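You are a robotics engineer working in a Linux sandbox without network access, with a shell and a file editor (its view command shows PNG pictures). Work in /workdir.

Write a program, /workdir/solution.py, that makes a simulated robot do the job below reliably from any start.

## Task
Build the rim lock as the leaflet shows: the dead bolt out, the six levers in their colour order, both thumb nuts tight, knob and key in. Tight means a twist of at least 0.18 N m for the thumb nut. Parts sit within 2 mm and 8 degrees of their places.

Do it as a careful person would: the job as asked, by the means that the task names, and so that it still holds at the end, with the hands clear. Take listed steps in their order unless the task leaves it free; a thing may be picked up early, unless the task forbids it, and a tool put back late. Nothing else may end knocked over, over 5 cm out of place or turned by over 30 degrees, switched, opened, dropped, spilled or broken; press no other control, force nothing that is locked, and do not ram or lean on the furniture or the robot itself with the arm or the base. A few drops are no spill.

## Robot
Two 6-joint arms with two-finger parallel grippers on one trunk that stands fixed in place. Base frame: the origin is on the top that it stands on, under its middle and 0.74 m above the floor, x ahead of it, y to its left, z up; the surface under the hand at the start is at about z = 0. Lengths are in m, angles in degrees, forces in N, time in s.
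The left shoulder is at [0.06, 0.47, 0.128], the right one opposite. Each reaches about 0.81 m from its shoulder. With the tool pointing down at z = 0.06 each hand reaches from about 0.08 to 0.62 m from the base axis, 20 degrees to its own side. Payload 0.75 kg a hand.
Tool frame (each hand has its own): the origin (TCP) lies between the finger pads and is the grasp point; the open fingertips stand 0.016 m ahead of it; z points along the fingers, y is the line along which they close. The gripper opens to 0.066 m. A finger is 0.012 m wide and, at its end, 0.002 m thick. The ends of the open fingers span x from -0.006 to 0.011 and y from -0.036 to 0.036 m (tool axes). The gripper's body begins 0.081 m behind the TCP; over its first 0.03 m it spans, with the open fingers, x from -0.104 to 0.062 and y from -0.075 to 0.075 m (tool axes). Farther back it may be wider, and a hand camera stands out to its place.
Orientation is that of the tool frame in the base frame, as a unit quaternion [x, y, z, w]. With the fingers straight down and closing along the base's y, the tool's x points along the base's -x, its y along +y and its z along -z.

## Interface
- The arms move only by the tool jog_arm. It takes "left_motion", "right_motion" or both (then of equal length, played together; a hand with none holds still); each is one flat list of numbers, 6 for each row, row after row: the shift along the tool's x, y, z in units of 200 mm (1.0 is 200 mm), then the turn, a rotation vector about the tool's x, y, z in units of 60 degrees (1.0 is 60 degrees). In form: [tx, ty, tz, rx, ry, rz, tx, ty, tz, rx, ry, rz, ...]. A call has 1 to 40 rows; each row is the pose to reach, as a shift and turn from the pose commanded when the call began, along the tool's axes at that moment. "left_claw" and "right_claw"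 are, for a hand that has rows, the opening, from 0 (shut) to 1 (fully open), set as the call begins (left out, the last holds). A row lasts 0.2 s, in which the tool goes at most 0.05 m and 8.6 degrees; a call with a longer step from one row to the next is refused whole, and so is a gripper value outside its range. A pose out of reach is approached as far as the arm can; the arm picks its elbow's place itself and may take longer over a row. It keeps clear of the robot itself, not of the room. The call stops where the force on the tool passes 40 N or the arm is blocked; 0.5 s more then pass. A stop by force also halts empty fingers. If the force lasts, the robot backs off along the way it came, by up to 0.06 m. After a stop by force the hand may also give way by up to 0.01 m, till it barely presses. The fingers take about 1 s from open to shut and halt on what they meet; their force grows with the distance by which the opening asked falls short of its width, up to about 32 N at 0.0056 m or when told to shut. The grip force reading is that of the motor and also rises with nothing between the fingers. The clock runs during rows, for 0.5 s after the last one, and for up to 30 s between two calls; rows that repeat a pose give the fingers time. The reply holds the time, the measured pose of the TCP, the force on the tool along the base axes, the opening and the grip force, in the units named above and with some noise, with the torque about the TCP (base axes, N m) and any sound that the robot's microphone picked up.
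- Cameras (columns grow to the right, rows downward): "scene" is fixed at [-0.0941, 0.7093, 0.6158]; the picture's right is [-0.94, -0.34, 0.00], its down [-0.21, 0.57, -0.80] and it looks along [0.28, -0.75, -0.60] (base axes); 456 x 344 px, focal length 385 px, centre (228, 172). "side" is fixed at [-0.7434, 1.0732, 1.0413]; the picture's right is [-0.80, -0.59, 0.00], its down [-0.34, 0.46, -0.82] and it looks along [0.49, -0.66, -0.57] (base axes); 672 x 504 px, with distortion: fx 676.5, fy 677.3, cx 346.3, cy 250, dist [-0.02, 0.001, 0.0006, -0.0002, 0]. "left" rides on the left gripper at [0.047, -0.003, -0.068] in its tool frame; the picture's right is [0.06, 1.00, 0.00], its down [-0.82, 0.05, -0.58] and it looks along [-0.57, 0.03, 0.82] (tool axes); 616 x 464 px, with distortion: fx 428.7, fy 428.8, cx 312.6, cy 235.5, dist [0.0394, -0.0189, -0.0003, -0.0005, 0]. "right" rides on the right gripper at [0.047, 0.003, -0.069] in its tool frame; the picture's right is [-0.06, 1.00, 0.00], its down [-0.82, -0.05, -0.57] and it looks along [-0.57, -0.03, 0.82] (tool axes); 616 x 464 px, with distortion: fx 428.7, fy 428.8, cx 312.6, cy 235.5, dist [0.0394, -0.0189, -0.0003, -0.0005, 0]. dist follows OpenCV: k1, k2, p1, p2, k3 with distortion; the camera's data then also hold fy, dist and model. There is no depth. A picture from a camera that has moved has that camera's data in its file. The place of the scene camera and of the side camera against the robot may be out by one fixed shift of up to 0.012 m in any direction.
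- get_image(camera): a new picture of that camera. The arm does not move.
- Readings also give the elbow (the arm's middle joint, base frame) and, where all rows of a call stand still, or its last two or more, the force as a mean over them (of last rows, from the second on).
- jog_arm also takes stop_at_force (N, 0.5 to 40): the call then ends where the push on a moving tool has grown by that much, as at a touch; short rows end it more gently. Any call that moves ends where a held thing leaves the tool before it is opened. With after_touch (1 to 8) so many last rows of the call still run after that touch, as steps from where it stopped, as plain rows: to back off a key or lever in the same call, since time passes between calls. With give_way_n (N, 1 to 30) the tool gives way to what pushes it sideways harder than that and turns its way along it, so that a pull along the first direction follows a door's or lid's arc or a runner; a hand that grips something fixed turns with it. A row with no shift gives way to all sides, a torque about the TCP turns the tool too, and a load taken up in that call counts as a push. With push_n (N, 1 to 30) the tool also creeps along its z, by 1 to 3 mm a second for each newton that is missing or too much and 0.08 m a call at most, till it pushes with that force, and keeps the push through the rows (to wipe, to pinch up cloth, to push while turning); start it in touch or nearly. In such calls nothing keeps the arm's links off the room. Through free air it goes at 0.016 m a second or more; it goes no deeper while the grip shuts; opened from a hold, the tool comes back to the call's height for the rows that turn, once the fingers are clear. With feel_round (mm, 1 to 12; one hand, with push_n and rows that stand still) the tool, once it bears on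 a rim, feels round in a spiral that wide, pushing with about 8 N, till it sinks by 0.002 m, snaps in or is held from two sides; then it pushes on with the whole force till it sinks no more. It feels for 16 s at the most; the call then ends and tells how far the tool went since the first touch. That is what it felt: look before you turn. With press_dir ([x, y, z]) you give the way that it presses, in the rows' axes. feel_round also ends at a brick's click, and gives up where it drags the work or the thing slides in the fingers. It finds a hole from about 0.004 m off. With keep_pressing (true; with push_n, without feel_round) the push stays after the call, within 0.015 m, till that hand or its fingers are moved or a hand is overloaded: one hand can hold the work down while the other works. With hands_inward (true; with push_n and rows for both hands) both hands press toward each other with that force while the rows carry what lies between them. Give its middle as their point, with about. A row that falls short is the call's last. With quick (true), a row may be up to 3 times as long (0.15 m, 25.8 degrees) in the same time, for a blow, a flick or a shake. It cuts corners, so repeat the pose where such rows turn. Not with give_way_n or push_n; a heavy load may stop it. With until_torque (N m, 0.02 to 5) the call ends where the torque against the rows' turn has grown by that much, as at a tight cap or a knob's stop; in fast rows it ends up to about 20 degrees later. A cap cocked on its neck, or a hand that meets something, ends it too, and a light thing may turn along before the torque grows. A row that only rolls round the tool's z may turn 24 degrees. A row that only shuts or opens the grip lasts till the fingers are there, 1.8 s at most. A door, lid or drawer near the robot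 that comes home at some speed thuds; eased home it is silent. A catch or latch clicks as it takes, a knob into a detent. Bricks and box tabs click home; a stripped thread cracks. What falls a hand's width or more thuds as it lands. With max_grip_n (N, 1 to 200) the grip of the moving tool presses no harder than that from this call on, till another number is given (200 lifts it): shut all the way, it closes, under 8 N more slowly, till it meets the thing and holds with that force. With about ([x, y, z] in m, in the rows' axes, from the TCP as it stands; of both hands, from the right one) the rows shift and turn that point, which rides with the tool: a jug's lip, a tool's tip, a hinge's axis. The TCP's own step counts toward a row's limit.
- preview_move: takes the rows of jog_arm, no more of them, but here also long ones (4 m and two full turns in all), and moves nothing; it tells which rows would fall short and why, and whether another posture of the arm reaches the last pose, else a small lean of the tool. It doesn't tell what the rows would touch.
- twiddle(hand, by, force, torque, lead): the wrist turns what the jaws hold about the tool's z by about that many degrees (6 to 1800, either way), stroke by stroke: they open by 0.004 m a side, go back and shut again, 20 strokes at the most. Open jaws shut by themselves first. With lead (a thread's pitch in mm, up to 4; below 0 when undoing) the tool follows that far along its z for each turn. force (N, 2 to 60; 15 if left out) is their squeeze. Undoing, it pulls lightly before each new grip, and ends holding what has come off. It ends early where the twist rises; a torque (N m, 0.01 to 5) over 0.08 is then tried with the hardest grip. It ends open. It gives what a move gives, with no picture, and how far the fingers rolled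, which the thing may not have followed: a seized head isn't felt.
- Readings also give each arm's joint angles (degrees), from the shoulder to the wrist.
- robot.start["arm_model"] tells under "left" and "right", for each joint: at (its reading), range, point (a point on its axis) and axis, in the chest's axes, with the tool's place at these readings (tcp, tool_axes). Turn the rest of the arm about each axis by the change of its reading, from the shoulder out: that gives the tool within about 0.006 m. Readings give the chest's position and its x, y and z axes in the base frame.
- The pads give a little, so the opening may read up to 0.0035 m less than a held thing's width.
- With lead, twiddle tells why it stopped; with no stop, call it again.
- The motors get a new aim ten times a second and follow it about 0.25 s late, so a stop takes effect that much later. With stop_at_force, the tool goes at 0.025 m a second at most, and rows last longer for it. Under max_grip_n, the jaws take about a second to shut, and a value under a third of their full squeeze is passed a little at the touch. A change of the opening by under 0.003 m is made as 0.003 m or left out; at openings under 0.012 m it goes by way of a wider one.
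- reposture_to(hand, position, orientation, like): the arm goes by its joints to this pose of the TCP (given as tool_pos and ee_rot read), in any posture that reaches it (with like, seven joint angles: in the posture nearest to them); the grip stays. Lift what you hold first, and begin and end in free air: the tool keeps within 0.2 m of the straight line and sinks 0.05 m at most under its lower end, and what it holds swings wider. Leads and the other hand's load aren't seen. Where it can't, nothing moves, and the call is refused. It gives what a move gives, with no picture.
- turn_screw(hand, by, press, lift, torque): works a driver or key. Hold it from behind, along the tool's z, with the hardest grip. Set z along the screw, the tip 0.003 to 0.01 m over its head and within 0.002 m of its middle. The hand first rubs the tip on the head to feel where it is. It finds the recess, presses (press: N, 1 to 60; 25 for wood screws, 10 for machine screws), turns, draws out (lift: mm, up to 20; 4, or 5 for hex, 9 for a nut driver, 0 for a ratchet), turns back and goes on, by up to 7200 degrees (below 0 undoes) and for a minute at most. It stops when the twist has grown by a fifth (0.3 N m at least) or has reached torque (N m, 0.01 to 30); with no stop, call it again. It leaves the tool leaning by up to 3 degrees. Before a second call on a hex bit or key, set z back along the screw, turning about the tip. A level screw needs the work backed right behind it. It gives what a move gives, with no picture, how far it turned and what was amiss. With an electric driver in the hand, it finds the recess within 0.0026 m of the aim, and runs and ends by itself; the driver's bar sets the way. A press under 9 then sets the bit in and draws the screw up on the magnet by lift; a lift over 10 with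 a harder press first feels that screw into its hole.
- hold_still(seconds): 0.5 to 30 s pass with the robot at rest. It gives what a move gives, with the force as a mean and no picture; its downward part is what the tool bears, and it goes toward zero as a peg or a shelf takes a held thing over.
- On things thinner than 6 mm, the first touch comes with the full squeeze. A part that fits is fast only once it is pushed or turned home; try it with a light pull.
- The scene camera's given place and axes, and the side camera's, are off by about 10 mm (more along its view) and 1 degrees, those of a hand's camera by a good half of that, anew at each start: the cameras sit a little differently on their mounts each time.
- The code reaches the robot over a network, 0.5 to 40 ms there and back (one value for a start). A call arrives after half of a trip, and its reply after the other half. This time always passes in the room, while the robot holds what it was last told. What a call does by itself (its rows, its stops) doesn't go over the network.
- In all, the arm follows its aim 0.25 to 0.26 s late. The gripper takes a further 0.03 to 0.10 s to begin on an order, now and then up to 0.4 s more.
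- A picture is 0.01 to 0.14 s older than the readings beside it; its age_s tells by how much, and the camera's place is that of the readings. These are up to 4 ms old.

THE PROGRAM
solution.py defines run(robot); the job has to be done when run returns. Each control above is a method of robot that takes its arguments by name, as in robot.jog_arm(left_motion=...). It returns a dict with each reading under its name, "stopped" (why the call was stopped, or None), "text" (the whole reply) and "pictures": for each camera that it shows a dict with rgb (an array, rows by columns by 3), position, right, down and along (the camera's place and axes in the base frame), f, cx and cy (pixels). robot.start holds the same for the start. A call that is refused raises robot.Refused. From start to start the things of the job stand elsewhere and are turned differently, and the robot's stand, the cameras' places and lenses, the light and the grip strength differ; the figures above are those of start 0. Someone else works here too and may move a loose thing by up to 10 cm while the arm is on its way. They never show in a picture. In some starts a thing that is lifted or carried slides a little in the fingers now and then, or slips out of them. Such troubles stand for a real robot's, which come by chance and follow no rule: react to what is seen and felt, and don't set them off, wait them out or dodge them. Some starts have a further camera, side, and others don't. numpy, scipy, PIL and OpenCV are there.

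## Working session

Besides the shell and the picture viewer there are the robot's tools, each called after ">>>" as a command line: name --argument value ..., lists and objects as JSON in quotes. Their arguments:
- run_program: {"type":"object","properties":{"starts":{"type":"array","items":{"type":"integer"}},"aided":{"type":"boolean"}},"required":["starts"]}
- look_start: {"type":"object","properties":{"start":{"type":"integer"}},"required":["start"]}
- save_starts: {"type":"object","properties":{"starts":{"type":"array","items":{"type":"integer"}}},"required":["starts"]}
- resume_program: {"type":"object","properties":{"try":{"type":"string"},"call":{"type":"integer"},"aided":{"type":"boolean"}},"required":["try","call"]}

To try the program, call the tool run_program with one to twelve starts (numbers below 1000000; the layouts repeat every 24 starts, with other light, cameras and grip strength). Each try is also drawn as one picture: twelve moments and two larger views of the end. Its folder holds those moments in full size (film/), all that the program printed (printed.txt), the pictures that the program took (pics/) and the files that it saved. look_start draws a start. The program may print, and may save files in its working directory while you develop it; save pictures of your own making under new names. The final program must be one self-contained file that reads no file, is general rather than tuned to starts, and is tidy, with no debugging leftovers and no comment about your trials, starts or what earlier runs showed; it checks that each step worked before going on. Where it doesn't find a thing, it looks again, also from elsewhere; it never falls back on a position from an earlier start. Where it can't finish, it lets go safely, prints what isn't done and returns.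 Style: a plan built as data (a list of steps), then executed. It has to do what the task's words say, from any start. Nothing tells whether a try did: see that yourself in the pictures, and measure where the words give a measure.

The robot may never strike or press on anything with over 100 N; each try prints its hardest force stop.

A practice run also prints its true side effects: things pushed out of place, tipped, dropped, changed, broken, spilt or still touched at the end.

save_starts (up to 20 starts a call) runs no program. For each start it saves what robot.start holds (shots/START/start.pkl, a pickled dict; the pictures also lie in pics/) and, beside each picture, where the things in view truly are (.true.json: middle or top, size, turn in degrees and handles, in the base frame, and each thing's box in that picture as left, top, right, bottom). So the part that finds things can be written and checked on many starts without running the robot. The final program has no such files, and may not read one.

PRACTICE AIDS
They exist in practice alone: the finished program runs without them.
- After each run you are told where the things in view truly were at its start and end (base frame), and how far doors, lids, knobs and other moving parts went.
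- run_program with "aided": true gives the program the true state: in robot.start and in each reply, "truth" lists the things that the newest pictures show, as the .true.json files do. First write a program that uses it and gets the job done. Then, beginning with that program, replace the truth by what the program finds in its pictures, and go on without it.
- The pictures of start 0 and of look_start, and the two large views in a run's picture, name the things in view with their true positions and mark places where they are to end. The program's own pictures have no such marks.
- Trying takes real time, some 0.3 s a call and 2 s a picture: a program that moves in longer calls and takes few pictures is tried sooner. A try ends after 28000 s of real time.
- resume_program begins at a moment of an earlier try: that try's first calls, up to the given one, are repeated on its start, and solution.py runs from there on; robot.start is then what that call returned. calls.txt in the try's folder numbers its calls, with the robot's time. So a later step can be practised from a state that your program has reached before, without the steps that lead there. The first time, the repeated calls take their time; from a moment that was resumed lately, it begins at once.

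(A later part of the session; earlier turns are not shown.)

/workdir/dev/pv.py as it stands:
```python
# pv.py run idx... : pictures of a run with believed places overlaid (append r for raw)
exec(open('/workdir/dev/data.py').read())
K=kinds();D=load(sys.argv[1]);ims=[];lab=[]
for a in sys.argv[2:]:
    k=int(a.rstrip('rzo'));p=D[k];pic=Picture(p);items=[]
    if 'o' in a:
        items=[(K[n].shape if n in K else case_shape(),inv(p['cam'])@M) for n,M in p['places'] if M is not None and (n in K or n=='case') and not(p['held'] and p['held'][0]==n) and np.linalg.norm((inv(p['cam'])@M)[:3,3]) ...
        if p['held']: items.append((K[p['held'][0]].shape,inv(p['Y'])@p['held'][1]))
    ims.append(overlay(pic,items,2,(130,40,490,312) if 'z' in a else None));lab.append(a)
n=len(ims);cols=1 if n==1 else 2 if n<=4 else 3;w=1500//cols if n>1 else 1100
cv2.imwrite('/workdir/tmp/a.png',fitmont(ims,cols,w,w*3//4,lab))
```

```bash
cd /workdir && cat src/60_rig* src/75_planner* src/90_plan* src/95_run*
```

```text
# ---------------------------------------------------------------- the robot in its room

LOW_CRUISE, CRUISE, HIGH_CRUISE = 55, 78, 170  # heights of travel: of a load, over all parts, and before the survey
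PARK = {"left": at(200, 340, 230) @ DOWN, "right": at(200, -340, 230) @ DOWN}


class Thing:
    def __init__(self, name, shape, place=None):
        self.name, self.shape, self.place = name, shape, place
        self.seat = None  # its place in the case's axes, once it belongs to the lock


class Rig:
    """Both arms with their cameras, what stands round them, and the ways between."""

    def __init__(self, robot):
        self.robot = robot
        self.arms = [Arm(self, side) for side in SHOULDER]
        self.things = [Thing("stand", stand_bulk(), np.eye(4))]
        self.cruise = HIGH_CRUISE
        for arm in self.arms:
            arm.read(robot.start)

    def call(self, name, **arguments):
        try:
            reply = getattr(self.robot, name)(**arguments)
        except self.robot.Refused as refusal:
            raise Snag(f"{name} was refused: {refusal}")
        for arm in self.arms:
            arm.read(reply)
        return reply

    def picture(self, arm):
        return View(self.robot.get_image(camera=arm.side)["pictures"][arm.side], arm)

    def find_camera(self, arm, view):
        """Learns from the fingers in a picture where the camera sits in the hand."""
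        shape = fingers_shape(view.width)
        if arm.camera_cov is None:
            arm.camera = inv(tool_pose(arm.side, view.q)) @ view.given
            starts = [place for depth in range(-16, 17, 4)
                      for _, place in view.slide(shape, at(0, 0, depth) @ inv(arm.camera), 70)]
            fits = [view.fit(shape, start, spread(3, 3, 3, .5, .5, .5), reach=8) for start in starts]
            fit, cov = max(fits, key=lambda fit: fit.score), spread(5, 5, 5, .5, .5, .5)
        else:
            cov = arm.camera_cov + spread(.1, .1, .1, .02, .02, .02)
            fit = view.fit(shape, inv(arm.camera), cov, reach=3)
        if fit.score > 0.5:
            arm.camera, arm.camera_cov = inv(fit.place), np.linalg.inv(np.linalg.inv(cov) + fit.info)

    def standing(self, *without):
        """The things whose places are known and that no hand holds."""
        without += tuple(arm.held for arm in self.arms)
        return [thing for thing in self.things if thing.place is not None and thing not in without]

    def room(self, arm, *without):
        """All that this arm must keep clear of, as one shape; the other hand counts as parked."""
        shape = Shape()
        for thing in self.standing(*without):
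            shape.add(thing.shape, thing.place, edges=False)
        return shape.add(hand_bulk(FULL_OPENING), PARK[self.other(arm).side], edges=False)

    def other(self, arm):
        return self.arms[arm is self.arms[0]]

    def route(self, arm, start, goal, room, load):
        """Postures that lead up, across and down from one pose of the hand to another; None if there is no way."""
        def lowest(hand):
            return apply(hand, load.hull)[:, 2].min()

        step = to_step(inv(start) @ goal)
        near = np.linalg.norm((goal - start)[:2, 3]) < 40 and np.linalg.norm(step[3:]) < 25
        floor = min(lowest(start), lowest(goal))
        cruise = LOW_CRUISE if arm.held else self.cruise
        for level in (floor if near else max(floor, cruise)) + np.array([0, 15, 35, 65, 100, 150]):
            over = [raised(end, max(0, level - lowest(end))) for end in (start, goal)]
            up, down = line(start, over[0]), [over[1]] + line(over[1], goal)
            postures = [arm.joints_for(hand) for hand in up + down]
            if min(map(arm.room_at, postures)) < min(1, arm.room_at(arm.q) - 3):
                continue
            a, b = postures[len(up) - 1:len(up) + 1]
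            count = int(np.abs((b - a) * [2, 2, 2, 1, 1, 0.6]).max() / 5) + 2
            across = [arm.fix @ arm.chain(q)[-1] for q in np.linspace(a, b, count)]
            if (all(room.gap(load, hand) > 7 and lowest(hand) > level - 12 for hand in across)
                    and all(room.gap(load, hand) > min(0, room.gap(load, start)) - 1 for hand in up[:-1] + down[1:-1])):
                return postures
        return None

    def way(self, arm, goal, opening=None):
        """A free route from where the hand is, if need be by open ground and round corners; None if there is none."""
        def beside(end):
            return [end @ at(0, 0, -120)] + [at(*apply(spin, (90, 0, 30))) @ end for spin in spins(45)]

        def leg(start, end, stops):
            direct = self.route(arm, start, end, room, load)
            for stop in () if direct else stops:
                first = self.route(arm, start, stop, room, load)
                second = first and self.route(arm, stop, end, room, load)
                if second:
                    return first + second
            return direct

        room, load, park = self.room(arm), arm.bulk(opening), PARK[arm.side]
        plain = leg(arm.hand, goal, [park, at(220, SHOULDER[arm.side][1] / 3, 220) @ DOWN])
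        out = None if plain else leg(arm.hand, park, beside(arm.hand))
        back = out and leg(park, goal, beside(goal))
        return out + back if back else plain

    def travel(self, arm, goal, opening=None):
        if goal is not PARK[arm.side]:
            self.park(self.other(arm))
        arm.fix = np.eye(4)
        path = self.way(arm, goal, opening)
        if path is None:
            raise Snag("there is no free way for the " + arm.side + " hand")
        arm.follow(path, opening=opening)
        arm.check_arrival()

    def park(self, arm):
        if np.linalg.norm((arm.hand - PARK[arm.side])[:3, 3]) > 40:
            self.travel(arm, PARK[arm.side])

    def look(self, point, distance, arms=None, azimuths=range(0, 360, 30), pitches=(-10, 15, -30), unlike=()):
        """Takes a picture of a point from a free pose, if it can from a direction unlike those of earlier views."""
        point, options = np.array(point, float), []
        for arm in arms or self.arms:
            room, load = self.room(arm), hand_bulk(FULL_OPENING)
            for azimuth, pitch, extra in itertools.product(azimuths, pitches, (0, 30, 70, 120)):
                hand = rz(azimuth) @ ry(pitch) @ rx(180)
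                ray = (hand @ arm.camera)[:3, :3] @ unit(np.array([0, -0.17, 1]))
                eye = point - ray * (distance + extra)
                hand = at(*(eye - (hand @ arm.camera)[:3, 3])) @ hand
                q = arm.joints_for(hand)
                if arm.room_at(q) > 6 and q[2] > 25:
                    alike = max([ray @ unit(point - view.camera[:3, 3]) for view in unlike], default=0)
                    cost = np.abs(q - arm.q).max() / 200 + extra / 60 + 8 * max(0, alike - 0.6) + abs(q[2] - 100) / 100
                    cost += 5 * (pitch < -25)
                    options.append((cost, arm, hand, eye, room, load))
        for _, arm, hand, eye, room, load in sorted(options, key=lambda option: option[0]):
            hidden = room.hides(eye, point[None] + 0.2 * distance * unit(eye - point))[0]
            if not hidden and room.gap(load, hand) > 12 and self.way(arm, hand, FULL_OPENING):
                try:
                    self.travel(arm, hand, None if arm.held else FULL_OPENING)
                except Snag:
                    return None
                return self.picture(arm)
        return None




# ---------------------------------------------------------------- choosing grips

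HOVER = 35  # from so far back the hand looks at what it is about to take
SKIMS = (0, 0), (1, 1.5), (2, 3)  # how far the fingers may stay short of a grip, and at what cost
Reach = collections.namedtuple("Reach", "cost place opening short")  # the part, turned to suit the grip; the hand stays short
Move = collections.namedtuple("Move", "cost arm grip take leave")


def posture_cost(arm, hand, daring=0):
    """How awkward a pose of the hand is; None if the arm cannot work there."""
    tilt = 180 - lean(hand)
    q = arm.joints_for(hand) if tilt < 72 else None
    room = arm.room_at(q)
    if room < 4 - daring or joint_room(arm.joints_for(raised(hand, 45))) < 2:
        return None
    if arm.room_at(arm.joints_for(raised(hand @ at(0, 0, -HOVER), 20))) < 2:
        return None
    return (tilt / 30) ** 2 + max(0, 1 - room / 20) ** 2 * 4 + (max(0, 70 - q[2]) / 30) ** 2 + abs(q[5]) / 400


def ways_down(grip, before):
    """The ways in which a grip can put down a part that leant so before, best first, as (cost, its lean when let go,
    its lean at rest): so that it comes to stand, so that it lies a quarter turn nearer to that, or as it lay."""
    ways = [(angle / 12, angle, 0) for angle in range(0, grip.topple + 1, 4) if angle < grip.slant + 2]
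    ways += [(25, 88, 88)] * int(before > 115 or grip.topple < 0) + [(40, before, before)]
    return sorted((cost + ((grip.slant - angle) / 30) ** 2, angle, end) for cost, angle, end in ways
                  if abs(grip.slant - angle) < 70)


class Planner:
    """Chooses the arm and the grip with which a part can be both taken where it is and left somewhere else.

    daring: by how many millimetres the hand may have less room than usual when it takes the part.
    """

    def __init__(self, rig, bench, part, daring=0):
        self.rig, self.bench, self.part, self.daring = rig, bench, part, daring
        self.rooms = {arm: rig.room(arm, part) for arm in rig.arms}

    def ranked(self, arm, grip, places):
        def failures(hand):
            return sum(other is arm and np.all(apart(tried, hand) < (12, 35)) for other, tried in self.part.tried)

        costs = [(posture_cost(arm, place @ grip.place, self.daring), extra, place) for extra, place in places]
        return sorted([(cost + extra + 6 * failures(place @ grip.place), place) for cost, extra, place in costs
                       if cost is not None], key=lambda option: option[0])

    def best(self, arm, grip, ranked, margins, shorts, least_gap=0.5):
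        """The cheapest of the ranked places at which the hand has room, opened by a margin and short by a height."""
        room, best = self.rooms[arm], None
        for cost, place in ranked:
            for (k, margin), (short, extra) in itertools.product(enumerate(margins), shorts):
                opening, hand = min(FULL_OPENING, grip.width + 2 * margin), raised(place, short) @ grip.place
                least = cost + 0.4 * k + extra
                if best and least >= best.cost:
                    continue
                gap = room.gap(hand_bulk(opening), hand)
                total = least + 0.5 * max(0, 3 - gap)
                if gap > least_gap and (not best or total < best.cost):
                    ways = raised(hand, 15), raised(hand, 40), hand @ at(0, 0, -HOVER)
                    shuts = room.gap(hand_bulk(grip.width + 1), hand) > least_gap - 1
                    if shuts and all(room.gap(hand_bulk(opening), way) > least_gap for way in ways):
                        best = Reach(total, place, opening, short)
        return best

    def leave(self, arm, grip, targets, most_drop):
        """The best way to leave the part at a target; for one that is in the hand, less room will do."""
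        drops = [(drop, drop / 4) for drop in (0, 1.5, 3, 5, 7, 9.5, 11, 12.5) if drop <= most_drop]
        margins, least_gap = ((3, 2, 1.2), 0) if arm.held else ((3, 2), 0.5)
        return self.best(arm, grip, self.ranked(arm, grip, targets), margins, drops, least_gap)

    def plan(self, source, grips, targets, most_drop):
        """The best Move, or None; targets gives (cost, place) for all places where a grip may leave the part."""
        sources, options, best = [(0, source @ twin) for twin in self.part.kind.twins], [], None
        for arm, grip in itertools.product(self.rig.arms, grips):
            takes = self.ranked(arm, grip, sources)
            places = takes and targets(grip)
            if places:
                options.append((grip.cost + takes[0][0] + min(cost for cost, _ in places), arm, grip, takes, places))
        for least, arm, grip, takes, places in sorted(options, key=lambda option: option[0]):
            if best and least >= best.cost:
                break
            take = self.best(arm, grip, takes, (7, 4.5, 2.5, 1.5)[:3 + (self.daring > 0)], SKIMS, 0.5 - self.daring)
            leave = take and self.leave(arm, grip, places, most_drop)
            if leave and (not best or grip.cost + take.cost + leave.cost < best.cost):
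                best = Move(grip.cost + take.cost + leave.cost, arm, grip, take, leave)
        return best

    def direct(self, source):
        """The best Move that takes the part from a place straight to its seat."""
        part = self.part
        return self.plan(source, list(filter(part.step.allows, part.kind.grips)), lambda grip: part.seats(), part.step.drop)

    def roundabout(self):
        """The best Move that takes the part to a free spot."""
        return self.plan(self.part.place, self.part.kind.grips, self.resting_places, 5)

    def free_spots(self):
        """Points on the table between the boards that are far from everything, as (cost, point)."""
        fixed, reach = [self.bench.jig, *self.bench.boards], self.part.kind.size / 2
        table = ConvexHull(np.vstack([apply(thing.place, thing.shape.hull)[:, :2] for thing in fixed])).equations
        post, spots = Shape().rod(0, 0, 0.5, 1, 40), []
        for x, y in itertools.product(range(100, 401, 15), range(-330, 331, 15)):
            if (table @ (x, y, 1)).max() < -10:
                gap = min(thing.shape.gap(post, inv(thing.place) @ at(x, y, 0)) for thing in self.rig.standing(self.part)[1:])
                spots.append((max(0, 50 - gap + reach) / 15 + np.hypot(x - 260, y) / 300, gap, (x, y)))
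        chosen = []
        for cost, gap, point in sorted(spots):
            if gap > 0.7 * reach + 8 and all(np.hypot(*np.subtract(point, p)) > 50 for _, p in chosen):
                chosen.append((cost, point))
        return chosen[:8]

    def resting_places(self, grip):
        """Where a grip can let the part go on the table, as (cost, place)."""
        kind, back = self.part.kind, -grip.place[:3, 2]

        def tipped(angle):
            return ry(-angle) @ rz(-np.degrees(np.arctan2(back[1], back[0]))) @ at(*-kind.middle)

        places = []
        for cost, angle, end in ways_down(grip, lean(self.part.place))[:4]:
            low = kind.shape.hull[apply(tipped(angle), kind.shape.hull)[:, 2].argmin()]
            pivoted = at(*(apply(tipped(end), low) * (1, 1, 0) - apply(tipped(angle), low))) @ tipped(angle)
            places += [(cost + extra, at(*point, 0) @ spin @ pivoted) for extra, point in self.free_spots for spin in spins(45)]
        return places

    def handy(self, place):
        """Whether the part, lying so, can be fitted, or taken with a grip that brings it nearer to standing."""
        sources = [(0, place @ twin) for twin in self.part.kind.twins]
        grips = [grip for grip in self.part.kind.grips if any(end < lean(place) - 20 for *_, end in ways_down(grip, lean(place)))]
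        return self.direct(place) or any(self.best(arm, grip, self.ranked(arm, grip, sources), [4.5], SKIMS)
                                         for arm in self.rig.arms for grip in grips)

    def put_aside(self, arm, grip):
        """How to leave the part on the table so that it stands, or else so that the next grip gets further."""
        places, tried = self.resting_places(grip), []
        while len(tried) < 25 and (leave := self.leave(arm, grip, places, 7)):
            spot = at(*leave.place[:3, 3])
            if lean(leave.place) < grip.topple + 1 or all(self.handy(spot @ rz(a) @ inv(spot) @ leave.place) for a in (-12, 12)):
                return leave
            places = [(cost, place) for cost, place in places if place is not leave.place]
            tried.append(leave)
        return tried[0] if tried else None


# ---------------------------------------------------------------- the plan

SEAT_LIMITS = np.array([1.7, 1.7, 2, 4.5, 4.5, 6])
Gate = collections.namedtuple("Gate", "name height")  # a part that another passes through, and keeps to down to this height


class FitStep:
    """A part goes down onto its seat, which is given in the axes of the thing that it sits on.

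    entry: its height when it first meets something; lead: the point of it that is aimed; play: its room in x, y and heading;
    drop: how far it may fall into place; enough: how near it must get; through: its Gate;
    slides: nothing holds it along x; pushed: a later step pushes it out along x; pitches: those of the grips that will do;
    beside: where it shows best, in x and y from its hole; wobble: how loosely it sits; coaxing: what helps it on at last.
    """
    action = staticmethod(Builder.fit)

    def __init__(self, name, on, seat, entry, lead=(0, 0, 0), play=(0.5, 0.5, 1.5), drop=3, enough=2.5, through=None,
                 slides=False, pushed=False, pitches=(-90, 90), screwed=False, beside=(0, 0), wobble=1, coaxing=PECKING):
        self.name, self.on, self.seat, self.entry, self.lead, self.play = name, on, seat, entry, lead, play
        self.drop, self.enough, self.through, self.slides = drop, enough, through, slides
        self.pitches, self.screwed, self.beside, self.coaxing = pitches, screwed, beside, coaxing
        most = SEAT_LIMITS * (wobble, wobble, 1, wobble, wobble, wobble)
        self.limits = -most - (3 * pushed, 0, 0, 0, 0, 0), most

    def allows(self, grip, slack=1):
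        return self.pitches[0] - slack < grip.pitch < self.pitches[1] + slack and grip.slant < 60


class PushStep:
    """A bolt is pushed out to its seat, if need be, by the face at this x of its own."""
    action = staticmethod(Builder.push_out)

    def __init__(self, name, face):
        self.name, self.face = name, face


LEVER_ORDER = "red", "white", "blue", "black", "green", "purple"
BOLT_OUT, LATCH_OUT = PushStep("dead bolt", 22.3), PushStep("latch", 9.1)
PLAN = [
    FitStep("dead bolt", "case", at(15.87, -6, FLOOR), 22.45, lead=(44, 0, 0), play=(0.6, 0.4, 0.7), slides=True, pushed=True),
    BOLT_OUT,
    *[FitStep(colour + " lever", "dead bolt", at(STUMP - 47.9, 0, 3 + 2.5 * k), 19.45 - 2.5 * k, lead=(47.9, 0, 0),
              play=(0.4, 0.8, 0.8)) for k, colour in enumerate(LEVER_ORDER)],
    FitStep("key bush", "case", at(*KEY_PIN, FLOOR), 18.4, play=(0.5, 0.5, 5), drop=9),
    FitStep("packing washer", "case", at(*PIVOT, FLOOR + 18), 4.5, play=(0.8, 0.8, 5), pitches=(-20, 20)),
    FitStep("latch", "case", at(30.4, 27.8, FLOOR), 22.45, lead=(30, 0, 0), play=(0.6, 0.4, 0.7), drop=10, slides=True, pushed=True),
    LATCH_OUT,
    FitStep("latch spring", "case", at(-31.3, 28, -10.4), 5.7, play=(0.6, 0.5, 2), slides=True, pitches=(-20, 20)),
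    FitStep("follower", "case", at(*FOLLOWER_HOLE, FLOOR), 16.8, play=(0.4, 0.4, 2), drop=0, enough=1.6, through=Gate("latch", 4)),
    LATCH_OUT,
    BOLT_OUT,
    FitStep("cover", "case", at(0, 0, 0), 12, lead=(0, -33, 0), play=(0.5, 0.5, 0.4)),
    *[FitStep("thumb nut", "case", at(*stud, COVER_THICKNESS), 9.5, play=(0.5, 0.5, 5), enough=1.8, pitches=(0, 0), screwed=True)
      for stud in STUDS],
    FitStep("key", "case", at(*KEYHOLE, -14), 16.5, play=(0.4, 0.4, 1), enough=2.3, through=Gate("cover", 12.5), beside=(8, 0),
            wobble=1.6, coaxing=ROCKING),
    FitStep("knob", "follower", at(0, 0, 3.2), 34.3, play=(0.4, 0.4, 3), pitches=(20, 60), wobble=1.8),
]
PART_NAMES = [step.name for step in PLAN if isinstance(step, FitStep)]




def run(robot):
    rig = Rig(robot)
    bench = Bench(rig, PART_NAMES)
    builder, left = Builder(rig, bench), list(PLAN)
    try:
        bench.survey()
        while left:
            builder.carry_out(left[0])
            left.pop(0)
        print("The lock is built.")
    except Exception as trouble:
        print(f"Stopped: {trouble}. Not done: {', '.join(step.name for step in left)}.")
        builder.snagged = True
    builder.withdraw()
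```

```bash
cd /workdir && cat src/50_arm* src/52_view* dev/rec.py dev/x_run.py dev/data.py; cat tmp/t1.py
```

```text
# ---------------------------------------------------------------- arms

class Snag(Exception):
    """Something went wrong that another go may mend."""


class Lost(Exception):
    """Something went wrong that no further go will mend."""


FULL_OPENING = 66.0
CAUTION = 3  # room to spare between the hand and the arm's base, until the robot asks for more
JOINT_SCATTER = 0.15  # of the place where a joint comes to rest
STICKY = np.array([1, 1, 1, 0, 0, 1], bool)  # joints whose friction holds them while others move
JOINT_SETS = [np.flatnonzero((a, b, c, 1, 1, d)) for a, b, c, d in itertools.product((0, 1), repeat=4)]


class Arm:
    """Drives one arm in a closed loop on its readings.  Its poses are true ones, as far as they are calibrated."""

    def __init__(self, rig, side):
        self.rig, self.side = rig, side
        self.offsets = np.zeros(15)  # shift of the shoulder, zeros of the joints, step from the tool to the hand
        self.fix = np.eye(4)  # what the last picture adds to that
        # A joint stands while its aim leads it by less than a dead band: the band's middle and half width.
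        self.band = np.array([(0, 0.27), (-1.0, 0.72), (-0.45, 0.42), (0, 0.1), (0, 0.15), (0, 0.4)])
        self.band_cov = np.array([spread(*s) for s in ((.1, .1), (.5, .2), (.3, .12), (.05, .03), (.1, .05), (.1, .1))])
        self.q = self.aim = self.width = self.force = self.twist = None
        self.camera = self.camera_cov = None  # the camera in the hand, as its pictures of the fingers have it
        self.held = self.in_hand = self.hold_width = None
        self.gripping = False
        self.caution = CAUTION

    def read(self, reply):
        q = np.array(reply[self.side + "_joint angles"])[[0, 1, 3, 4, 5, 6]] * JOINT_SIGN[self.side]
        tool = pose(Rotation.from_quat(reply[self.side + "_ee_rot"]).as_matrix(),
                    np.array(reply[self.side + "_tool_pos"]) * 1000)
        frames, weights = links(self.side, q), np.repeat([1 / 0.1, 1 / 0.06], 3)
        rates = joint_rates(frames, frames[-1]) * weights[:, None]
        miss = to_step(inv(frames[-1]) @ tool) * weights
        self.q = q + np.linalg.solve(rates.T @ rates + np.eye(6) / 0.03 ** 2, rates.T @ miss)
        self.width = reply[self.side + "_grip_width"] * 1000
        self.force = np.array(reply[self.side + "_contact_force"])
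        self.twist = -tool[:3, 2] @ reply[self.side + "_wrist_torque"]

    def chain(self, q):
        """The true frames of the links and of the hand, for a reading."""
        frames = [at(*self.offsets[:3]) @ f for f in links(self.side, q + self.offsets[3:9])]
        return frames[:6] + [frames[6] @ from_step(self.offsets[9:])]

    @property
    def hand(self):
        return self.fix @ self.chain(self.q)[-1]

    @property
    def lost_hold(self):
        return self.width < self.hold_width - min(3, self.hold_width / 2)

    def bulk(self, opening=None):
        """The hand, at least as wide as this opening, with what it holds."""
        shape = Shape().add(hand_bulk(round(max(self.width, opening or 0))))
        return shape.add(self.held.shape, self.in_hand, edges=False) if self.held else shape

    def joints_for(self, hand):
        tool = at(*-self.offsets[:3]) @ inv(self.fix) @ hand @ inv(from_step(self.offsets[9:]))
        q = joint_angles(self.side, tool)
        return None if q is None else q - self.offsets[3:9]

    def room_at(self, q):
        """Roughly how many degrees or millimetres a posture is from the limits of the joints and of the robot's body."""
        return -np.inf if q is None else min(joint_room(q), base_room(self.side, q) - self.caution)

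    def take_aim(self):
        """Makes the robot's own aim a known one, with the arm staying where it is."""
        for _ in range(2):
            self.aim = self.q + self.band[:, 0]
            tool = tool_pose(self.side, self.aim)
            if not self.rig.call("reposture_to", hand=self.side, position=(tool[:3, 3] / 1000).tolist(),
                                 orientation=Rotation.from_matrix(tool[:3, :3]).as_quat().tolist())["stopped"]:
                break
        self.doubt_sag(0.15)

    def play(self, aims, opening=None, **options):
        """Sends aims for the joints, one row each."""
        back = inv(tool_pose(self.side, self.aim))
        rows = [to_step(back @ tool_pose(self.side, aim)) / np.repeat([200, 60], 3) for aim in aims]
        options[self.side + "_motion"] = np.ravel(rows).tolist()
        if opening is not None:
            options[self.side + "_claw"] = float(np.clip(opening / FULL_OPENING, 0, 1))
            self.gripping = opening == 0
        reply = self.rig.call("jog_arm", **options)
        self.aim = aims[-1]
        if reply["stopped"]:
            self.take_aim()
            if "until_torque" in options and "torque" in reply["stopped"]:
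                return False
            raise Snag("the arm was stopped: " + str(reply["stopped"]))
        if "out of reach" in reply["text"]:
            self.caution += 6 * ("body" in reply["text"])
            self.take_aim()
            raise Snag("the arm could not follow its way")
        return True

    def roll(self, angle, stride, **options):
        """Turns the last joint to an angle in rows of a given stride; tells whether no torque ended that."""
        aims = np.linspace(self.aim, np.r_[self.aim[:5], angle], int(abs(angle - self.aim[5]) / stride) + 2)[1:]
        aims = np.vstack([aims, aims[-1:]])
        return all(self.play(aims[k:k + 40], **options) for k in range(0, len(aims), 40))

    def check_arrival(self):
        if np.abs(self.aim - self.band[:, 0] - self.q).max() > 4:
            self.take_aim()
            raise Snag("the arm fell short of its aim")

    def doubt_sag(self, amount):
        self.band_cov[:, 0, 0] += (amount * np.array([0.3, 1, 0.7, 0.2, 0.5, 0.2])) ** 2

    def ways(self, change):
        return np.where(STICKY, np.sign(change), np.clip(change / 0.5, -1, 1))

    def aim_for(self, q, change):
        return q + self.band[:, 0] + self.ways(change) * self.band[:, 1]

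    def learn_band(self, change, moved):
        """Takes in how far the aim leads each joint that went freely, or that should have gone and did not."""
        self.doubt_sag(0.03 + 0.01 * np.abs(moved[1:3]).sum())
        for j, way in enumerate(self.ways(change)):
            h = np.array([1, way])
            surprise = self.aim[j] - self.q[j] - h @ self.band[j]
            if not STICKY[j] or moved[j] * way > 0.08 or surprise * way > 0:
                gain = self.band_cov[j] @ h / (h @ self.band_cov[j] @ h + JOINT_SCATTER ** 2)
                self.band[j] += gain * np.clip(surprise, -0.8, 0.8)
                self.band_cov[j] -= np.outer(gain, h @ self.band_cov[j])

    def follow(self, path, pace=1.0, free=True, taut=False, **options):
        """Moves through joint postures; if taut, the joints first take up their slack, so that they start together."""
        aims, before, last = [self.aim], self.q, self.q
        for q in path:
            change = np.where(np.abs(q - last) > 0.05, q - last, 0)
            if taut and q is path[0]:
                aims.append(self.aim_for(last, change))
            begin, end, last = aims[-1], self.aim_for(q, change), q
            coarse = [tool_pose(self.side, a) for a in np.linspace(begin, end, 7)]
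            rows = 6 * np.max([apart(a, b) for a, b in zip(coarse, coarse[1:])], axis=0) / (45, 8) / pace
            aims += list(np.linspace(begin, end, int(np.ceil(rows.max() + 1e-6)) + 1)[1:])
        if len(aims) == 2 and np.abs(aims[1] - aims[0]).max() < 0.4:
            # the motors ignore so small a change, so slacken the shoulder's aim on the way
            aims.insert(1, aims[1] + [0, -0.4 if change[1] >= 0 else 0.4, 0, 0, 0, 0])
        aims += [aims[-1]] * (1 if len(aims) < 5 else 2)
        for k in range(1, len(aims), 20):
            self.play(aims[k:k + 20], **options)
        if free:
            self.learn_band(change, self.q - before)

    def glide(self, goal, pace=0.25, **options):
        """Moves the hand along a straight line."""
        path = [self.joints_for(hand) for hand in line(self.hand, goal)]
        if min(map(joint_room, path)) < 0:
            raise Snag("a straight move leads out of reach")
        self.follow(path, pace, taut=True, **options)

    def lift(self, height, **options):
        """Raises the hand; close to the arm's base it backs off along its fingers instead."""
        goals = raised(self.hand, height), self.hand @ at(0, 0, -1.3 * height)
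        self.glide(max(goals, key=lambda goal: min(8, self.room_at(self.joints_for(goal)))), **options)

    def work_fingers(self, opening, relax=True):
        """Opens or shuts the fingers; if relaxed first, no joint is then on the point of moving."""
        rest = self.q + self.band[:, 0] if relax else self.aim
        self.play([rest] * 3)
        self.play([rest] * 5, opening)

    def stir(self, tip, reach):
        """Wriggles a frame on the hand with the wrist, by up to reach in x, y and heading, while the arm bears on."""
        frames = self.chain(self.q)
        rates = joint_rates(frames, frames[-1] @ tip)[[0, 1, 5], 3:]
        turns = np.linspace(0, 1, 17)[1:]
        moves = np.sin(np.pi * turns) ** 0.7 * np.array([np.cos(17 * turns), np.sin(17 * turns), np.sin(11 * turns)])
        wrist = np.linalg.lstsq(rates, moves * np.array(reach)[:, None], rcond=0.02)[0].T
        self.play([self.aim + np.r_[0, 0, 0, offset] for offset in wrist] + [self.aim])

    def miss(self, goal, tip):
        """The step that is left for a frame on the hand, in the goal's axes."""
        return -to_step(inv(goal) @ self.hand @ tip)

    def posture_near(self, goal, tip, allowed):
        """A posture that takes a frame on the hand to a goal close by, with few joints: each adds its scatter."""
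        frames = self.chain(self.q)
        rates = joint_rates(frames, frames[-1] @ tip) / np.array(allowed)[:, None]
        miss, options = self.miss(goal, tip) / allowed, []
        for chosen in JOINT_SETS:
            a, q = rates[:, chosen], self.q.copy()
            step = np.linalg.solve(a.T @ a + 0.05 * np.eye(len(chosen)), a.T @ miss)
            q[chosen] += step
            options.append((np.sum((a @ step - miss) ** 2) + np.sum((a * JOINT_SCATTER) ** 2), q))
        return min(options, key=lambda option: option[0])[1]

    def nudge(self, goal, tip, allowed, press=0, **options):
        """Goes to a goal close by, and so far below it by the shoulder alone, which keeps a blocked hand from creeping."""
        q, frames = self.posture_near(goal, tip, allowed), self.chain(self.q)
        q[1] -= press / joint_rates(frames, at(*(frames[-1] @ tip)[:3, 3]))[2, 1]
        self.follow([q], pace=0.15, **options)

    def settle(self, goal, tip, allowed, goes=8, **options):
        """Nudges until the frame on the hand is as near the goal as allowed; tells whether it is."""
        for _ in range(goes):
            if np.all(np.abs(self.miss(goal, tip)) <= allowed):
                return True
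            self.nudge(goal, tip, allowed, **options)
        return bool(np.all(np.abs(self.miss(goal, tip)) <= allowed))


# ---------------------------------------------------------------- views

class View(Picture):
    """A picture from a hand's camera, with the posture in which it was taken."""

    def __init__(self, shot, arm):
        super().__init__(shot)
        self.arm, self.q, self.fix, self.width = arm, arm.q, arm.fix, round(arm.width, 1)

    @property
    def camera(self):
        return self.fix @ self.arm.chain(self.q)[-1] @ self.arm.camera

    def blockers(self, things, margin=-0.1):
        """The fingers and the things, as far as they are in this picture."""
        found, back = [(fingers_bulk(self.width), inv(self.arm.camera), 1.5)], inv(self.camera)
        for thing in things:
            pixels = self.project(apply(back @ thing.place, thing.shape.hull))
            if np.all(pixels.max(axis=0) > 0) and np.all(pixels.min(axis=0) < self.size):
                found.append((thing.shape, back @ thing.place, margin))
        return found

    def ground(self, pixels, height=0.0):
        """Where the rays through the pixels meet a level plane."""
        camera = self.camera
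        rays = self.rays(pixels) @ camera[:3, :3].T
        return camera[:3, 3] + rays * ((height - camera[2, 3]) / np.minimum(rays[..., 2:], -0.05))

    def locate(self, shape, guess, cov, blockers):
        """The best fit of a shape near a guessed place in the room; its place is given in the camera."""
        prior = inv(self.camera) @ guess
        doubt = np.sqrt(cov.diagonal()[:3].max()) * self.focal[0] / max(np.linalg.norm(prior[:3, 3]), 60)
        starts = [prior]
        if doubt > 2:
            starts += [place for _, place in self.slide(shape, prior, 2 * int(min(1.5 * doubt, 30)), blockers, 3)]
        fits = [self.fit(shape, start, cov, blockers, 6 if doubt < 12 else 12, prior) for start in starts]

        def merit(fit):
            away = to_step(inv(prior) @ fit.place)
            return fit.score - 0.002 * away @ np.linalg.solve(cov, away)
        return max(fits, key=merit)

    def observe(self, shape, guess, cov, blockers):
        """The place of a shape and its covariance once this picture is taken in, and the fit behind them."""
        fit = self.locate(shape, guess, cov, blockers)
        eye = inv(fit.place)[:3, 3] - shape.hull.mean(axis=0)
        # a slight error in a shape's size makes a large one in its distance
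        ray = np.r_[eye, 0, 0, 0] * shape.vague / np.linalg.norm(np.ptp(shape.hull, axis=0))
        damping = np.linalg.inv(np.eye(6) + fit.info @ np.outer(ray, ray))
        pull = fit.pull + fit.info @ to_step(inv(guess) @ self.camera @ fit.place)
        cov = np.linalg.inv(np.linalg.inv(cov) + damping @ fit.info)
        return guess @ from_step(cov @ damping @ pull), cov, fit

    def shows(self, shape, place, blockers):
        """How much of the near side of a shape at this place is in sight."""
        place = inv(self.camera) @ place
        if np.linalg.norm(place[:3, 3]) > SIGHT:
            return 0.0
        index, along = shape.seen_from(inv(place)[:3, 3], most=120)
        return self.clear(apply(place, shape.points(index, along)), blockers).sum() / max(len(index), 1)

    def tint(self, points):
        """Redness, blueness and brightness, as logarithms, of what shows within the outline of points in the room."""
        outline = cv2.convexHull(self.project(apply(inv(self.camera), points)).clip(-1e4, 1e4).astype(np.int32))
        mask = cv2.fillConvexPoly(np.zeros(self.rgb.shape[:2], np.uint8), outline, 1) > 0
        r, g, b = np.log(self.rgb[mask] + 6).T if mask.any() else np.zeros((3, 1))
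        return np.median([r - g, b - g, g], axis=1)

    def spots(self, things, supports):
        """Where unexplained edges run in several directions, on the table or the supports, as (strength, pixel)."""
< truncated lines 283-302 >
...und.sort(key=lambda spot: -spot[0])
        return [spot for k, spot in enumerate(found) if all(np.linalg.norm(spot[1] - other) > 18 for _, other in found[:k])]

    def share(self, shape, fit):
        """How much of the shape's near side this picture shows."""
        return fit.count / max(len(shape.seen_from(inv(fit.place)[:3, 3])[0]), 1)

    def hunt(self, shape, places, reach, cell, cov, things, tries=4):
        """The best fit of a shape that lies like one of the places, anywhere within reach of them."""
        centre = np.mean([apply(place, shape.hull).mean(axis=0) for place in places], axis=0)
        size = np.linalg.norm(np.ptp(shape.hull, axis=0)) / 2
        chart, blockers = Chart([self], centre, reach + 1.2 * size, cell, things), self.blockers(things)
        matches = chart.sweep(shape, places, reach, keep=1)[:tries]
        pixels = 3 * cell * self.focal[0] / np.linalg.norm(centre - chart.eye)
        fits = [self.fit(shape, inv(self.camera) @ place, cov, blockers, max(6, 2 * pixels)) for _, place in matches]
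        return max(fits, key=lambda fit: fit.score * min(1, self.share(shape, fit) / 0.6))


# ---- dev recorder
import pickle,time
LOGF=open('log.txt','w',buffering=1)
np.set_printoptions(precision=2,suppress=True,linewidth=220)
def log(*a): print(*a,file=LOGF)
SHOTS=[];T0=time.time()
def _picture(self,arm):
    r=self.robot.get_image(camera=arm.side);shot=r['pictures'][arm.side];v=View(shot,arm);v.number=len(SHOTS)
    SHOTS.append(dict(shot,side=arm.side,q=arm.q.copy(),width=arm.width,truth=r.get('truth'),other=self.other(arm).q.copy(),Y=arm.camera,fix=arm.fix,offsets=arm.offsets.copy()))
    return v
Rig.picture=_picture
def dump(rig,**more):
    pickle.dump(dict(pics=SHOTS,arms={a.side:dict(offsets=a.offsets,camera=a.camera,camera_cov=a.camera_cov) for a in rig.arms},**more),open('pics.pkl','wb'))
import os,traceback
TN={'latch':'latch bolt'};SKIP=();CALLS=[0];PLAIN=set();TEXTS=open("texts.txt","w",buffering=1)
class Counted:
    def __init__(s,r): s._r=r;s.start=r.start;s.Refused=r.Refused;s.last=r.start
    def __getattr__(s,n):
        f=getattr(s._r,n)
        def g(**k):
            CALLS[0]+=1;r=f(**k);s.last=r
            t=' | '.join(l for l in r.get('text','').split('\n') if l.strip() and not l.startswith(('left_','right_','chest','time_s','left joints allow','right joints allow')))
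            TEXTS.write(f'{CALLS[0]} {n} {r.get("text")}\n')
            if n!='get_image' and (t not in PLAIN or r.get('stopped')): log('   call',CALLS[0],n,r.get('stopped'),t[:400]);PLAIN.add(t)
            return r
        return g
def note(*w): log(f'[{CALLS[0]} p{len(SHOTS)-1}]',*[round(float(x),2) if isinstance(x,(float,np.floating)) else x for x in w])
def state(rig,bench):
    idx={t:i for i,t in enumerate(rig.things)}
    return dict(calls=CALLS[0],cruise=rig.cruise,things=[(t.place,getattr(t,'cov',None),getattr(t,'sure',None),t.seat) for t in rig.things],
      arms=[{k:(idx.get(v) if k=='held' else v.copy() if isinstance(v,np.ndarray) else v) for k,v in a.__dict__.items() if k!='rig'} for a in rig.arms],
      grey=[bench.grey.get(a) for a in rig.arms],sightings=[(rig.arms.index(a),q,idx[t],h,i) for a,q,t,h,i in bench.sightings])
def restore(rig,bench,S):
    bench.case.shape=case_shape();CALLS[0]=S['calls'];rig.cruise=S['cruise']
    for t,(p,c,home,f) in zip(rig.things,S['things']):
        t.place=p
        if home is not None: t.cov,t.sure=c,home
        if isinstance(f,np.ndarray): t.seat=f
        elif f: t.seat=inv(S['things'][1][0])@p
    for h,b in zip(bench.holders,bench.boards): h.place=b.place
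    for a,d,g in zip(rig.arms,S['arms'],S['grey']):
        a.__dict__.update(d);a.held=None if d['held'] is None else rig.things[d['held']];bench.grey[a]=g
    bench.sightings=[(rig.arms[a],q,rig.things[t],h,i) for a,q,t,h,i in S['sightings']]
def _picture(self,arm):
    r=self.robot.get_image(camera=arm.side);shot=r['pictures'][arm.side];v=View(shot,arm);v.number=len(SHOTS)
    SHOTS.append(dict(shot,rgb=None,side=arm.side,q=arm.q.copy(),width=arm.width,truth=r.get('truth'),Y=arm.camera,cam=v.camera,call=CALLS[0],held=arm.held and (arm.held.name,arm.in_hand),places=[(t.name,t.place) for t in self.things]))
    return v
Rig.picture=_picture
def quick_nuts():
    def screw(self,arm,nut):
        arm.roll(min(arm.aim[5]+40,165),12);self.let_go(arm,34,arm.hand@arm.in_hand)
    Builder.screw=screw;old=Builder.seated
    def seated(self,step,part,views=()):
        if step.screwed and views: part.seat=raised(step.seat,5);return True
        return old(self,step,part,views)
    Builder.seated=seated
INJECT={};NOW=[None];RNG=np.random.default_rng();GAVE=[];_travel=Rig.travel
def _slippy(self,arm,goal,opening=None):
    if NOW[0] is None or not arm.held: return _travel(self,arm,goal,opening)
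    NOW[0]=None;self.park(self.other(arm));arm.fix=np.eye(4);path=self.way(arm,goal)
    i=int(np.argmax(np.abs(np.diff(path,axis=0)).max(1)));f=min(1,RNG.uniform(0,1.15));tilt=RNG.uniform(-12,12,2)
    H=arm.chain(path[i]+f*(path[i+1]-path[i]))[-1];q=arm.joints_for(raised(H,8)@rx(tilt[0])@ry(tilt[1]))
    arm.follow(path[:i+1]+[q if arm.room_at(q)>5 else arm.joints_for(H)]);note('INJECT',f,tilt,arm.hand[:3,3])
    arm.work_fingers(arm.width+6);arm.work_fingers(0);raise Snag('INJECT')
Rig.travel=_slippy
def run(robot):
    robot=Counted(robot);rig=Rig(robot);bench=Bench(rig,PART_NAMES);b=Builder(rig,bench);first=0
    try:
        if RESUME:
            first=RESUME[1];restore(rig,bench,pickle.load(open(f'/workdir/runs/{RESUME[0]}/state{first}.pkl','rb')))
        else:
            bench.survey()
            for t in rig.things[1:]: log(t.name,None if t.place is None else to_step(t.place))
        for k,step in list(enumerate(PLAN))[first:LAST]:
            if k in SKIP: continue
            pickle.dump(state(rig,bench),open(f'state{k}.pkl','wb'))
            log(f'==== step {k} {step.name} call {CALLS[0]} cpu {time.process_time():.0f} real {time.time()-T0:.0f}')
            NOW[0]=k if RNG.random()<INJECT.get(k,0) else None
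            try: b.carry_out(step)
            except Exception:
                log(traceback.format_exc());note('SNAG','GAVE UP');b.snagged=True;GAVE.append(k)
                if len(GAVE)>1: break
            for t in robot.last.get('truth') or []:
                if TN.get(step.name,step.name.replace(' lever','-marked lever')) in t['name']: log('  truth',t['name'],t['centre'],t['yaw'],t['tilt'])
        k=min(LAST,len(PLAN));pickle.dump(state(rig,bench),open(f'state{k}.pkl','wb'));log('==== step',k,'call',CALLS[0])
    except Exception:
        log(traceback.format_exc());b.snagged=True
    finally:
        dump(rig);b.withdraw();log('cpu',time.process_time(),'real',time.time()-T0)
exec(open('/workdir/dev/lib.py').read())
_D={}
def run11(s):
    if s not in _D: _D[s]=pickle.load(open(f'/workdir/runs/011_start{s}/pics.pkl','rb'))
    return _D[s]
def raw(p,gain=None):
    im=p['rgb'][:,:,::-1].astype(float)
    if gain is None: gain=min(3,235/np.percentile(im,99))
    return np.clip(im*gain,0,255).astype(np.uint8)
def crop(p,c,half,scale=3,gain=None):
    pic=Picture(p);u=pic.project(apply(inv(p['cam']),np.array(c,float)))
    h=half*pic.focal[0]/np.linalg.norm(p['cam'][:3,3]-c)
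    s=scale
    M=np.array([[s/(2*h),0,-(u[0]-h)*s/(2*h)],[0,s/(2*h),-(u[1]-h)*s/(2*h)]])
    im=cv2.warpAffine(p['rgb'][:,:,::-1].copy(),M,(s,s),flags=cv2.INTER_CUBIC).astype(float)
    if gain is None: gain=min(3,235/np.percentile(im,99))
    return np.clip(im*gain,0,255).astype(np.uint8)
def truth(s):
    T={}
    for p in run11(s)['pics']:
        for t in p['truth'] or []:
            L=T.setdefault(t['name'],[]);c=np.array(t['centre'])*1000
            if all(np.linalg.norm(c-o['c'])>8 for o in L): L.append(dict(t,c=c))
    return T
def aimed(p,T):
    L=T[p['tag']];cam=p['cam']
    return min(L,key=lambda t:np.linalg.norm(t['c']-cam[:3,3]))
def views_of(s,idx,place,shape,extra=(),reach=24,cov=spread(3,3,3,1.5,1.5,1.5)):
    V=[]
    for i in idx:
        p=run11(s)['pics'][i];pic=Picture(p);bl=[(fingers_bulk(p['width']),inv(p['Y']),1.5)]+[(sh,inv(p['cam'])@M,m) for sh,M,m in extra]
        M=inv(p['cam'])@place
        c=[pic.fit(shape,m,cov,bl,reach=8) for _,m in pic.slide(shape,M,reach,bl,3)]
        if not c: continue
        f=max(c,key=lambda f:f.score);V.append([pic,f.place,bl,p])
    return V
def show(V,sh,name='tmp/a.png',cols=4,w=450,h=330):
    cv2.imwrite(name,fitmont([overlay(v[0],[(sh,v[1])],4,'auto',blockers=v[2]) for v in V],cols,w,h))
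def worlds(V,ref):
    for v in V: print(to_step(inv(ref)@v[3]['cam']@v[1]).round(1))
def learn_world(make,par,sets,fixed=(),widths=(5,4,3,2,1.4,1,1,.8,.8),sig=3.,level=.3,reach=24,extra=()):
    """sets: (start, indices, world place); one pose per set, small corrections per view"""
    par=dict(par);p0=dict(par);names=[k for k in par if k not in fixed];n=len(names)
    W=[M.copy() for _,_,M in sets];V=[]
    for k,(s,idx,M) in enumerate(sets):
        for v in views_of(s,idx,M,make(par),reach=reach,extra=extra,cov=spread(2,2,2,1,1,1)):
            V.append(v+[k,v[3]['cam']])
    cs=np.array([.4,.4,.4,.15,.15,.15])
    for width in widths:
        sh=make(par);alt=[make({**par,k:par[k]+.01}) for k in names]
        N=n+6*len(W)+6*len(V);H=np.zeros((N,N));g=np.zeros(N);sc=[]
        H[:n,:n]=np.eye(n)/sig**2;g[:n]=[(p0[k]-par[k])/sig**2 for k in names]
        for k,M in enumerate(W):
            w=np.array([20,20,20,level,level,10.])**-2 if lean(sets[k][2])%180<1 or lean(sets[k][2])>179 else np.array([20,20,20,10,10,10.])**-2
            a=n+6*k;H[a:a+6,a:a+6]+=np.diag(w);g[a:a+6]-=w*to_step(inv(sets[k][2])@M)
        for j,v in enumerate(V):
            pic,M,bl,p,k,cam=v
            i,a=pic.visible(sh,M,bl);b0=n+6*len(W)+6*j
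            e=to_step(inv(W[k])@cam@M);A=np.zeros((6,N));A[:,b0:b0+6]=np.eye(6);A[:,n+6*k:n+6*k+6]=-np.eye(6)
            C=carry(inv(M));I=np.linalg.inv(C@np.diag(cs**2)@C.T);H+=A.T@I@A;g-=A.T@I@e
            if len(i)<8: sc.append(0);continue
            X,px,nr=pic.outline(sh,M,i,a);off,sure=pic.edges_near(px,nr,2.5*width+1)
            Wt=sure/(1+(off/width)**2)**2;b=Wt.argmax(1);r=np.arange(len(i));w=Wt[r,b]/(0.25+0.03*np.bincount(i)[i]);o=off[r,b]
            sc.append(np.mean(sure[r,b]*np.exp(-.5*(o/.9)**2)))
            J=np.zeros((len(i),N));J[:,b0:b0+6]=pic.rates(M,X,nr)
            for c,s in enumerate(alt): J[:,c]=np.sum((pic.project(apply(M,s.points(i,a)))-px)*nr,1)/.01
            H+=J.T@(J*w[:,None]);g+=J.T@(w*o)
        d=np.linalg.solve(H,g)
        for k,x in zip(names,d): par[k]+=x
        for k in range(len(W)): W[k]=W[k]@from_step(d[n+6*k:n+6*k+6])
        for j,v in enumerate(V): v[1]=v[1]@from_step(d[n+6*len(W)+6*j:][:6])
    sd=np.sqrt(np.diag(np.linalg.inv(H)))
    print(' '.join(f'{k}={par[k]:.2f}'+(f'(±{s:.1f})' if s>.15 else '') for k,s in zip(names,sd)));print('scores',np.round(sc,2))
    for M,(s,_,M0) in zip(W,sets): print(' set',s,(M[:3,3]-M0[:3,3]).round(1),to_step(inv(M0)@M)[3:].round(1))
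    return par,V,W
class FakeRobot:
    class Refused(Exception): pass
    def __init__(s,start=0): s.start=pickle.load(open(f'/workdir/shots/{start}/start.pkl','rb'))
def load(run,s):
    """a rig and its views as recorded"""
    D=pickle.load(open(glob.glob(f'/workdir/runs/{run:03d}_start{s}/pics.pkl')[0],'rb'));rig=Rig(FakeRobot());views=[]
    for a in rig.arms: a.__dict__.update(D['arms'][a.side])
    for k,p in enumerate(D['pics']):
        a=rig.arms[p['side']=='right'];a.q,a.width=p['q'],p['width'];v=View(p,a);v.number=k;v.shot=p;views.append(v)
    return rig,views,D
def truth_of(D):
    T={}
    for p in D['pics']:
        for t in p['truth'] or []:
            L=T.setdefault(t['name'],[]);c=np.array(t['centre'])*1000
            if all(np.linalg.norm(c-o['c'])>8 for o in L): L.append(dict(t,c=c))
    return T
NAMES=['dead bolt']+[c+' lever' for c in LEVER_TINTS]+['key bush','packing washer','latch','latch spring','follower','cover','thumb nut','thumb nut','key','knob']
TRUE={'thumb nut':'thumb nut','key bush':'key bush','follower':'knob follower','knob':'door knob'}
def bench13(s):
    rig,V,D=load(13,s);n=[v.arm.side for v in V].index('right');S=V[:9]+V[n:n+9];B=Bench(rig,NAMES);P=pickle.load(open(f'/workdir/tmp/bench{s}.pkl','rb'))
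    for i,t in enumerate(rig.things): t.place=P['things'][i]
    for a,o,g in zip(rig.arms,P['off'],P['grey']): a.offsets=o;B.grey[a]=g
    return B,S,V,D

class load:
    """pictures of a run: load('022_start0')[k]"""
    def __init__(s,name):
        s.dir=sorted(glob.glob(f'/workdir/runs/{name}*'),key=len)[0];s.D=pickle.load(open(s.dir+'/pics.pkl','rb'));s.pics=s.D['pics']
        s.files=sorted([f for f in glob.glob(s.dir+'/pics/*.png')],key=lambda f:int(os.path.basename(f).split('_')[0]))
        s.files=[f for f in s.files if not os.path.basename(f).startswith('000_')]
    def __getitem__(s,k):
        p=s.pics[k]
        if p['rgb'] is None:
            for f in s.files:
                if f.endswith(p['side']+'.png') and np.allclose(json.load(open(f[:-3]+'json'))['position'],p['position'],atol=2e-5) and abs(json.load(open(f[:-3]+'json')).get('age_s',0)-p['age_s'])<1e-6:
                    p['rgb']=cv2.imread(f)[:,:,::-1].copy();break
        return p
class FakeRobot:
    Refused=Exception
    def __init__(s): s.start=pickle.load(open('/workdir/shots/0/start.pkl','rb'))
def world(run,k):
    """rig, bench and builder as they were before step k"""
    exec(open('/workdir/dev/x_run.py').read().split('def state')[1].join(['def state','']).split('def _picture')[0],globals());globals()['CALLS']=[0]
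    rig=Rig(FakeRobot());bench=Bench(rig,PART_NAMES);restore(rig,bench,pickle.load(open(f'/workdir/runs/{run}/state{k}.pkl','rb')))
    for t in rig.things:
        if t.place is not None: t.place=from_step(to_step(t.place))
    return rig,bench,Builder(rig,bench)
class OldView(View):
    def __init__(s,p,rig):
        Picture.__init__(s,p);s.arm=rig.arms[p['side']=='right'];s.q=p['q'];s.width=round(p['width'],1);s.fix=np.eye(4);s._cam=p['cam']
    @property
    def camera(s): return s.fix@s._cam
exec(open('/workdir/tmp/pl2.py').read().split("if __name__=='__main__':\n  dbg")[0])
rig,bench,b=world('027_start41',12);part=bench.named('latch spring')[0];part.step,part.base=PLAN[12],bench.case
print([d(m) for m in b.choose(part,12)])
D=load('027_start41');V=[OldView(D[k],rig) for k in (65,66,67)]
m=bench.search([part],V[:2],apply(part.place,part.kind.middle)).get(part);print(m and (m.merit,to_step(m.place)))
rig,bench,b=world('027_start46',8)
def tr(arm,h,o): print(arm.side,to_step(h).round(),round(180-lean(h)));arm.q=arm.joints_for(h)
class F:
    def __init__(s,a): s.camera=a.hand@a.camera
rig.travel=tr;rig.picture=F
for p in [(-79,-21,5),(-70,0,5),(-120,0,5),(-60,50,5),(-40,-70,5),(0,-380,5),(150,-470,5),(-60,390,5)]:
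    V=[];print(p)
    for _ in range(2): V+=filter(None,[rig.look(p,150,unlike=V)])
    print([np.linalg.norm(v.camera[:3,3]-p).round() for v in V])
```

```bash
cd /workdir && grep -n "==== step 12" -A40 runs/027_start41/log.txt | cut -c1-220 | head -70; python3 dev/pv.py 027_start41 64oz 65oz 66oz 67oz
```

```text
259:==== step 12 latch spring call 362 cpu 96 real 1037
260-[362 p63] move ('right', np.float64(8.1), 23, 0, 15, 1.5, 0, 0)
261-[362 p63] - None
262-[365 p64] latch spring 0.56 103 [ 0.73  1.24 -0.1  -0.   -0.05  0.24]
263-[368 p64] before grip [-0.69  0.05  0.03 -0.08 -0.29  0.15] 0 [-0.7  0.3 -0.2]
264-[370 p64] after grip [-0.17 -0.16  1.06  0.05  0.07  0.11] 15.5
265-[370 p64] SNAG the fingers did not close on the latch spring as they should
266-[378 p65] inspect latch spring 1 False False
267-[381 p66] inspect latch spring 2 None None
268-[383 p67] inspect latch spring 3 None None
269-[393 p71] inspect latch spring 1 False False
270-[395 p72] inspect latch spring 2 0.39 [-289.64   -8.83    4.94    8.93   -5.74  111.39]
271-[395 p72] move ('right', np.float64(0.5), 23, 0, 15, 0, 9, 12)
272-[395 p72] - None
273-[398 p73] latch spring 0.05 128 [-1.49  0.29  0.67  0.04 -0.17 -0.04]
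274-[398 p73] SNAG the latch spring is not where it was
275-[403 p74] inspect latch spring 1 False False
276-[405 p75] inspect latch spring 2 0.42 [-564.87  -50.91    1.13    2.26  -14.78  -11.59]
277-[405 p75] SNAG there is no way to take the latch spring
278-[408 p75] inspect latch spring 0 False False
279-[408 p75] inspect latch spring 0 False False
280-[408 p75] inspect latch spring 0 False False
281-[416 p79] inspect latch spring 1 False False
282-[418 p80] inspect latch spring 2 0.46 [-559.15 -311.6     2.95    2.72   -2.23   92.3 ]
283-[418 p80] move None
284-[418 p80] aside ('right', np.float64(19.8), 18.0, 1, 15, 0, 28, 13)
285-[422 p81] latch spring 0.08 120 [-1.82 -1.38 -1.08 -0.   -0.12  1.55]
286-[422 p81] SNAG the latch spring is not where it was
287-[427 p82] inspect latch spring 1 False False
288-[429 p83] inspect latch spring 2 0.42 [-562.08 -306.3     9.95   14.01  -44.97   41.02]
289-[429 p83] SNAG there is no way to take the latch spring
290-[434 p84] inspect latch spring 1 False False
291-[436 p85] inspect latch spring 2 0.45 [-550.62 -345.93   11.91   17.66  -43.35   42.61]
292-[436 p85] move None
293-[436 p85] aside ('right', np.float64(17.7), 23, 0, 15, 0, 9, 30)
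294-[437 p85] SNAG there is no free way for the right hand
295-[442 p86] inspect latch spring 1 False False
296-[444 p87] inspect latch spring 2 0.42 [-555.49 -335.88   16.79   23.16  -42.7    43.02]
297-[444 p87] move None
298-[444 p87] aside ('right', np.float64(17.7), 23, 0, 15, 0, 12, 30)
299-[447 p88] latch spring 0.11 127 [-2.08 -0.14  0.35  0.08  0.01  0.13]
```

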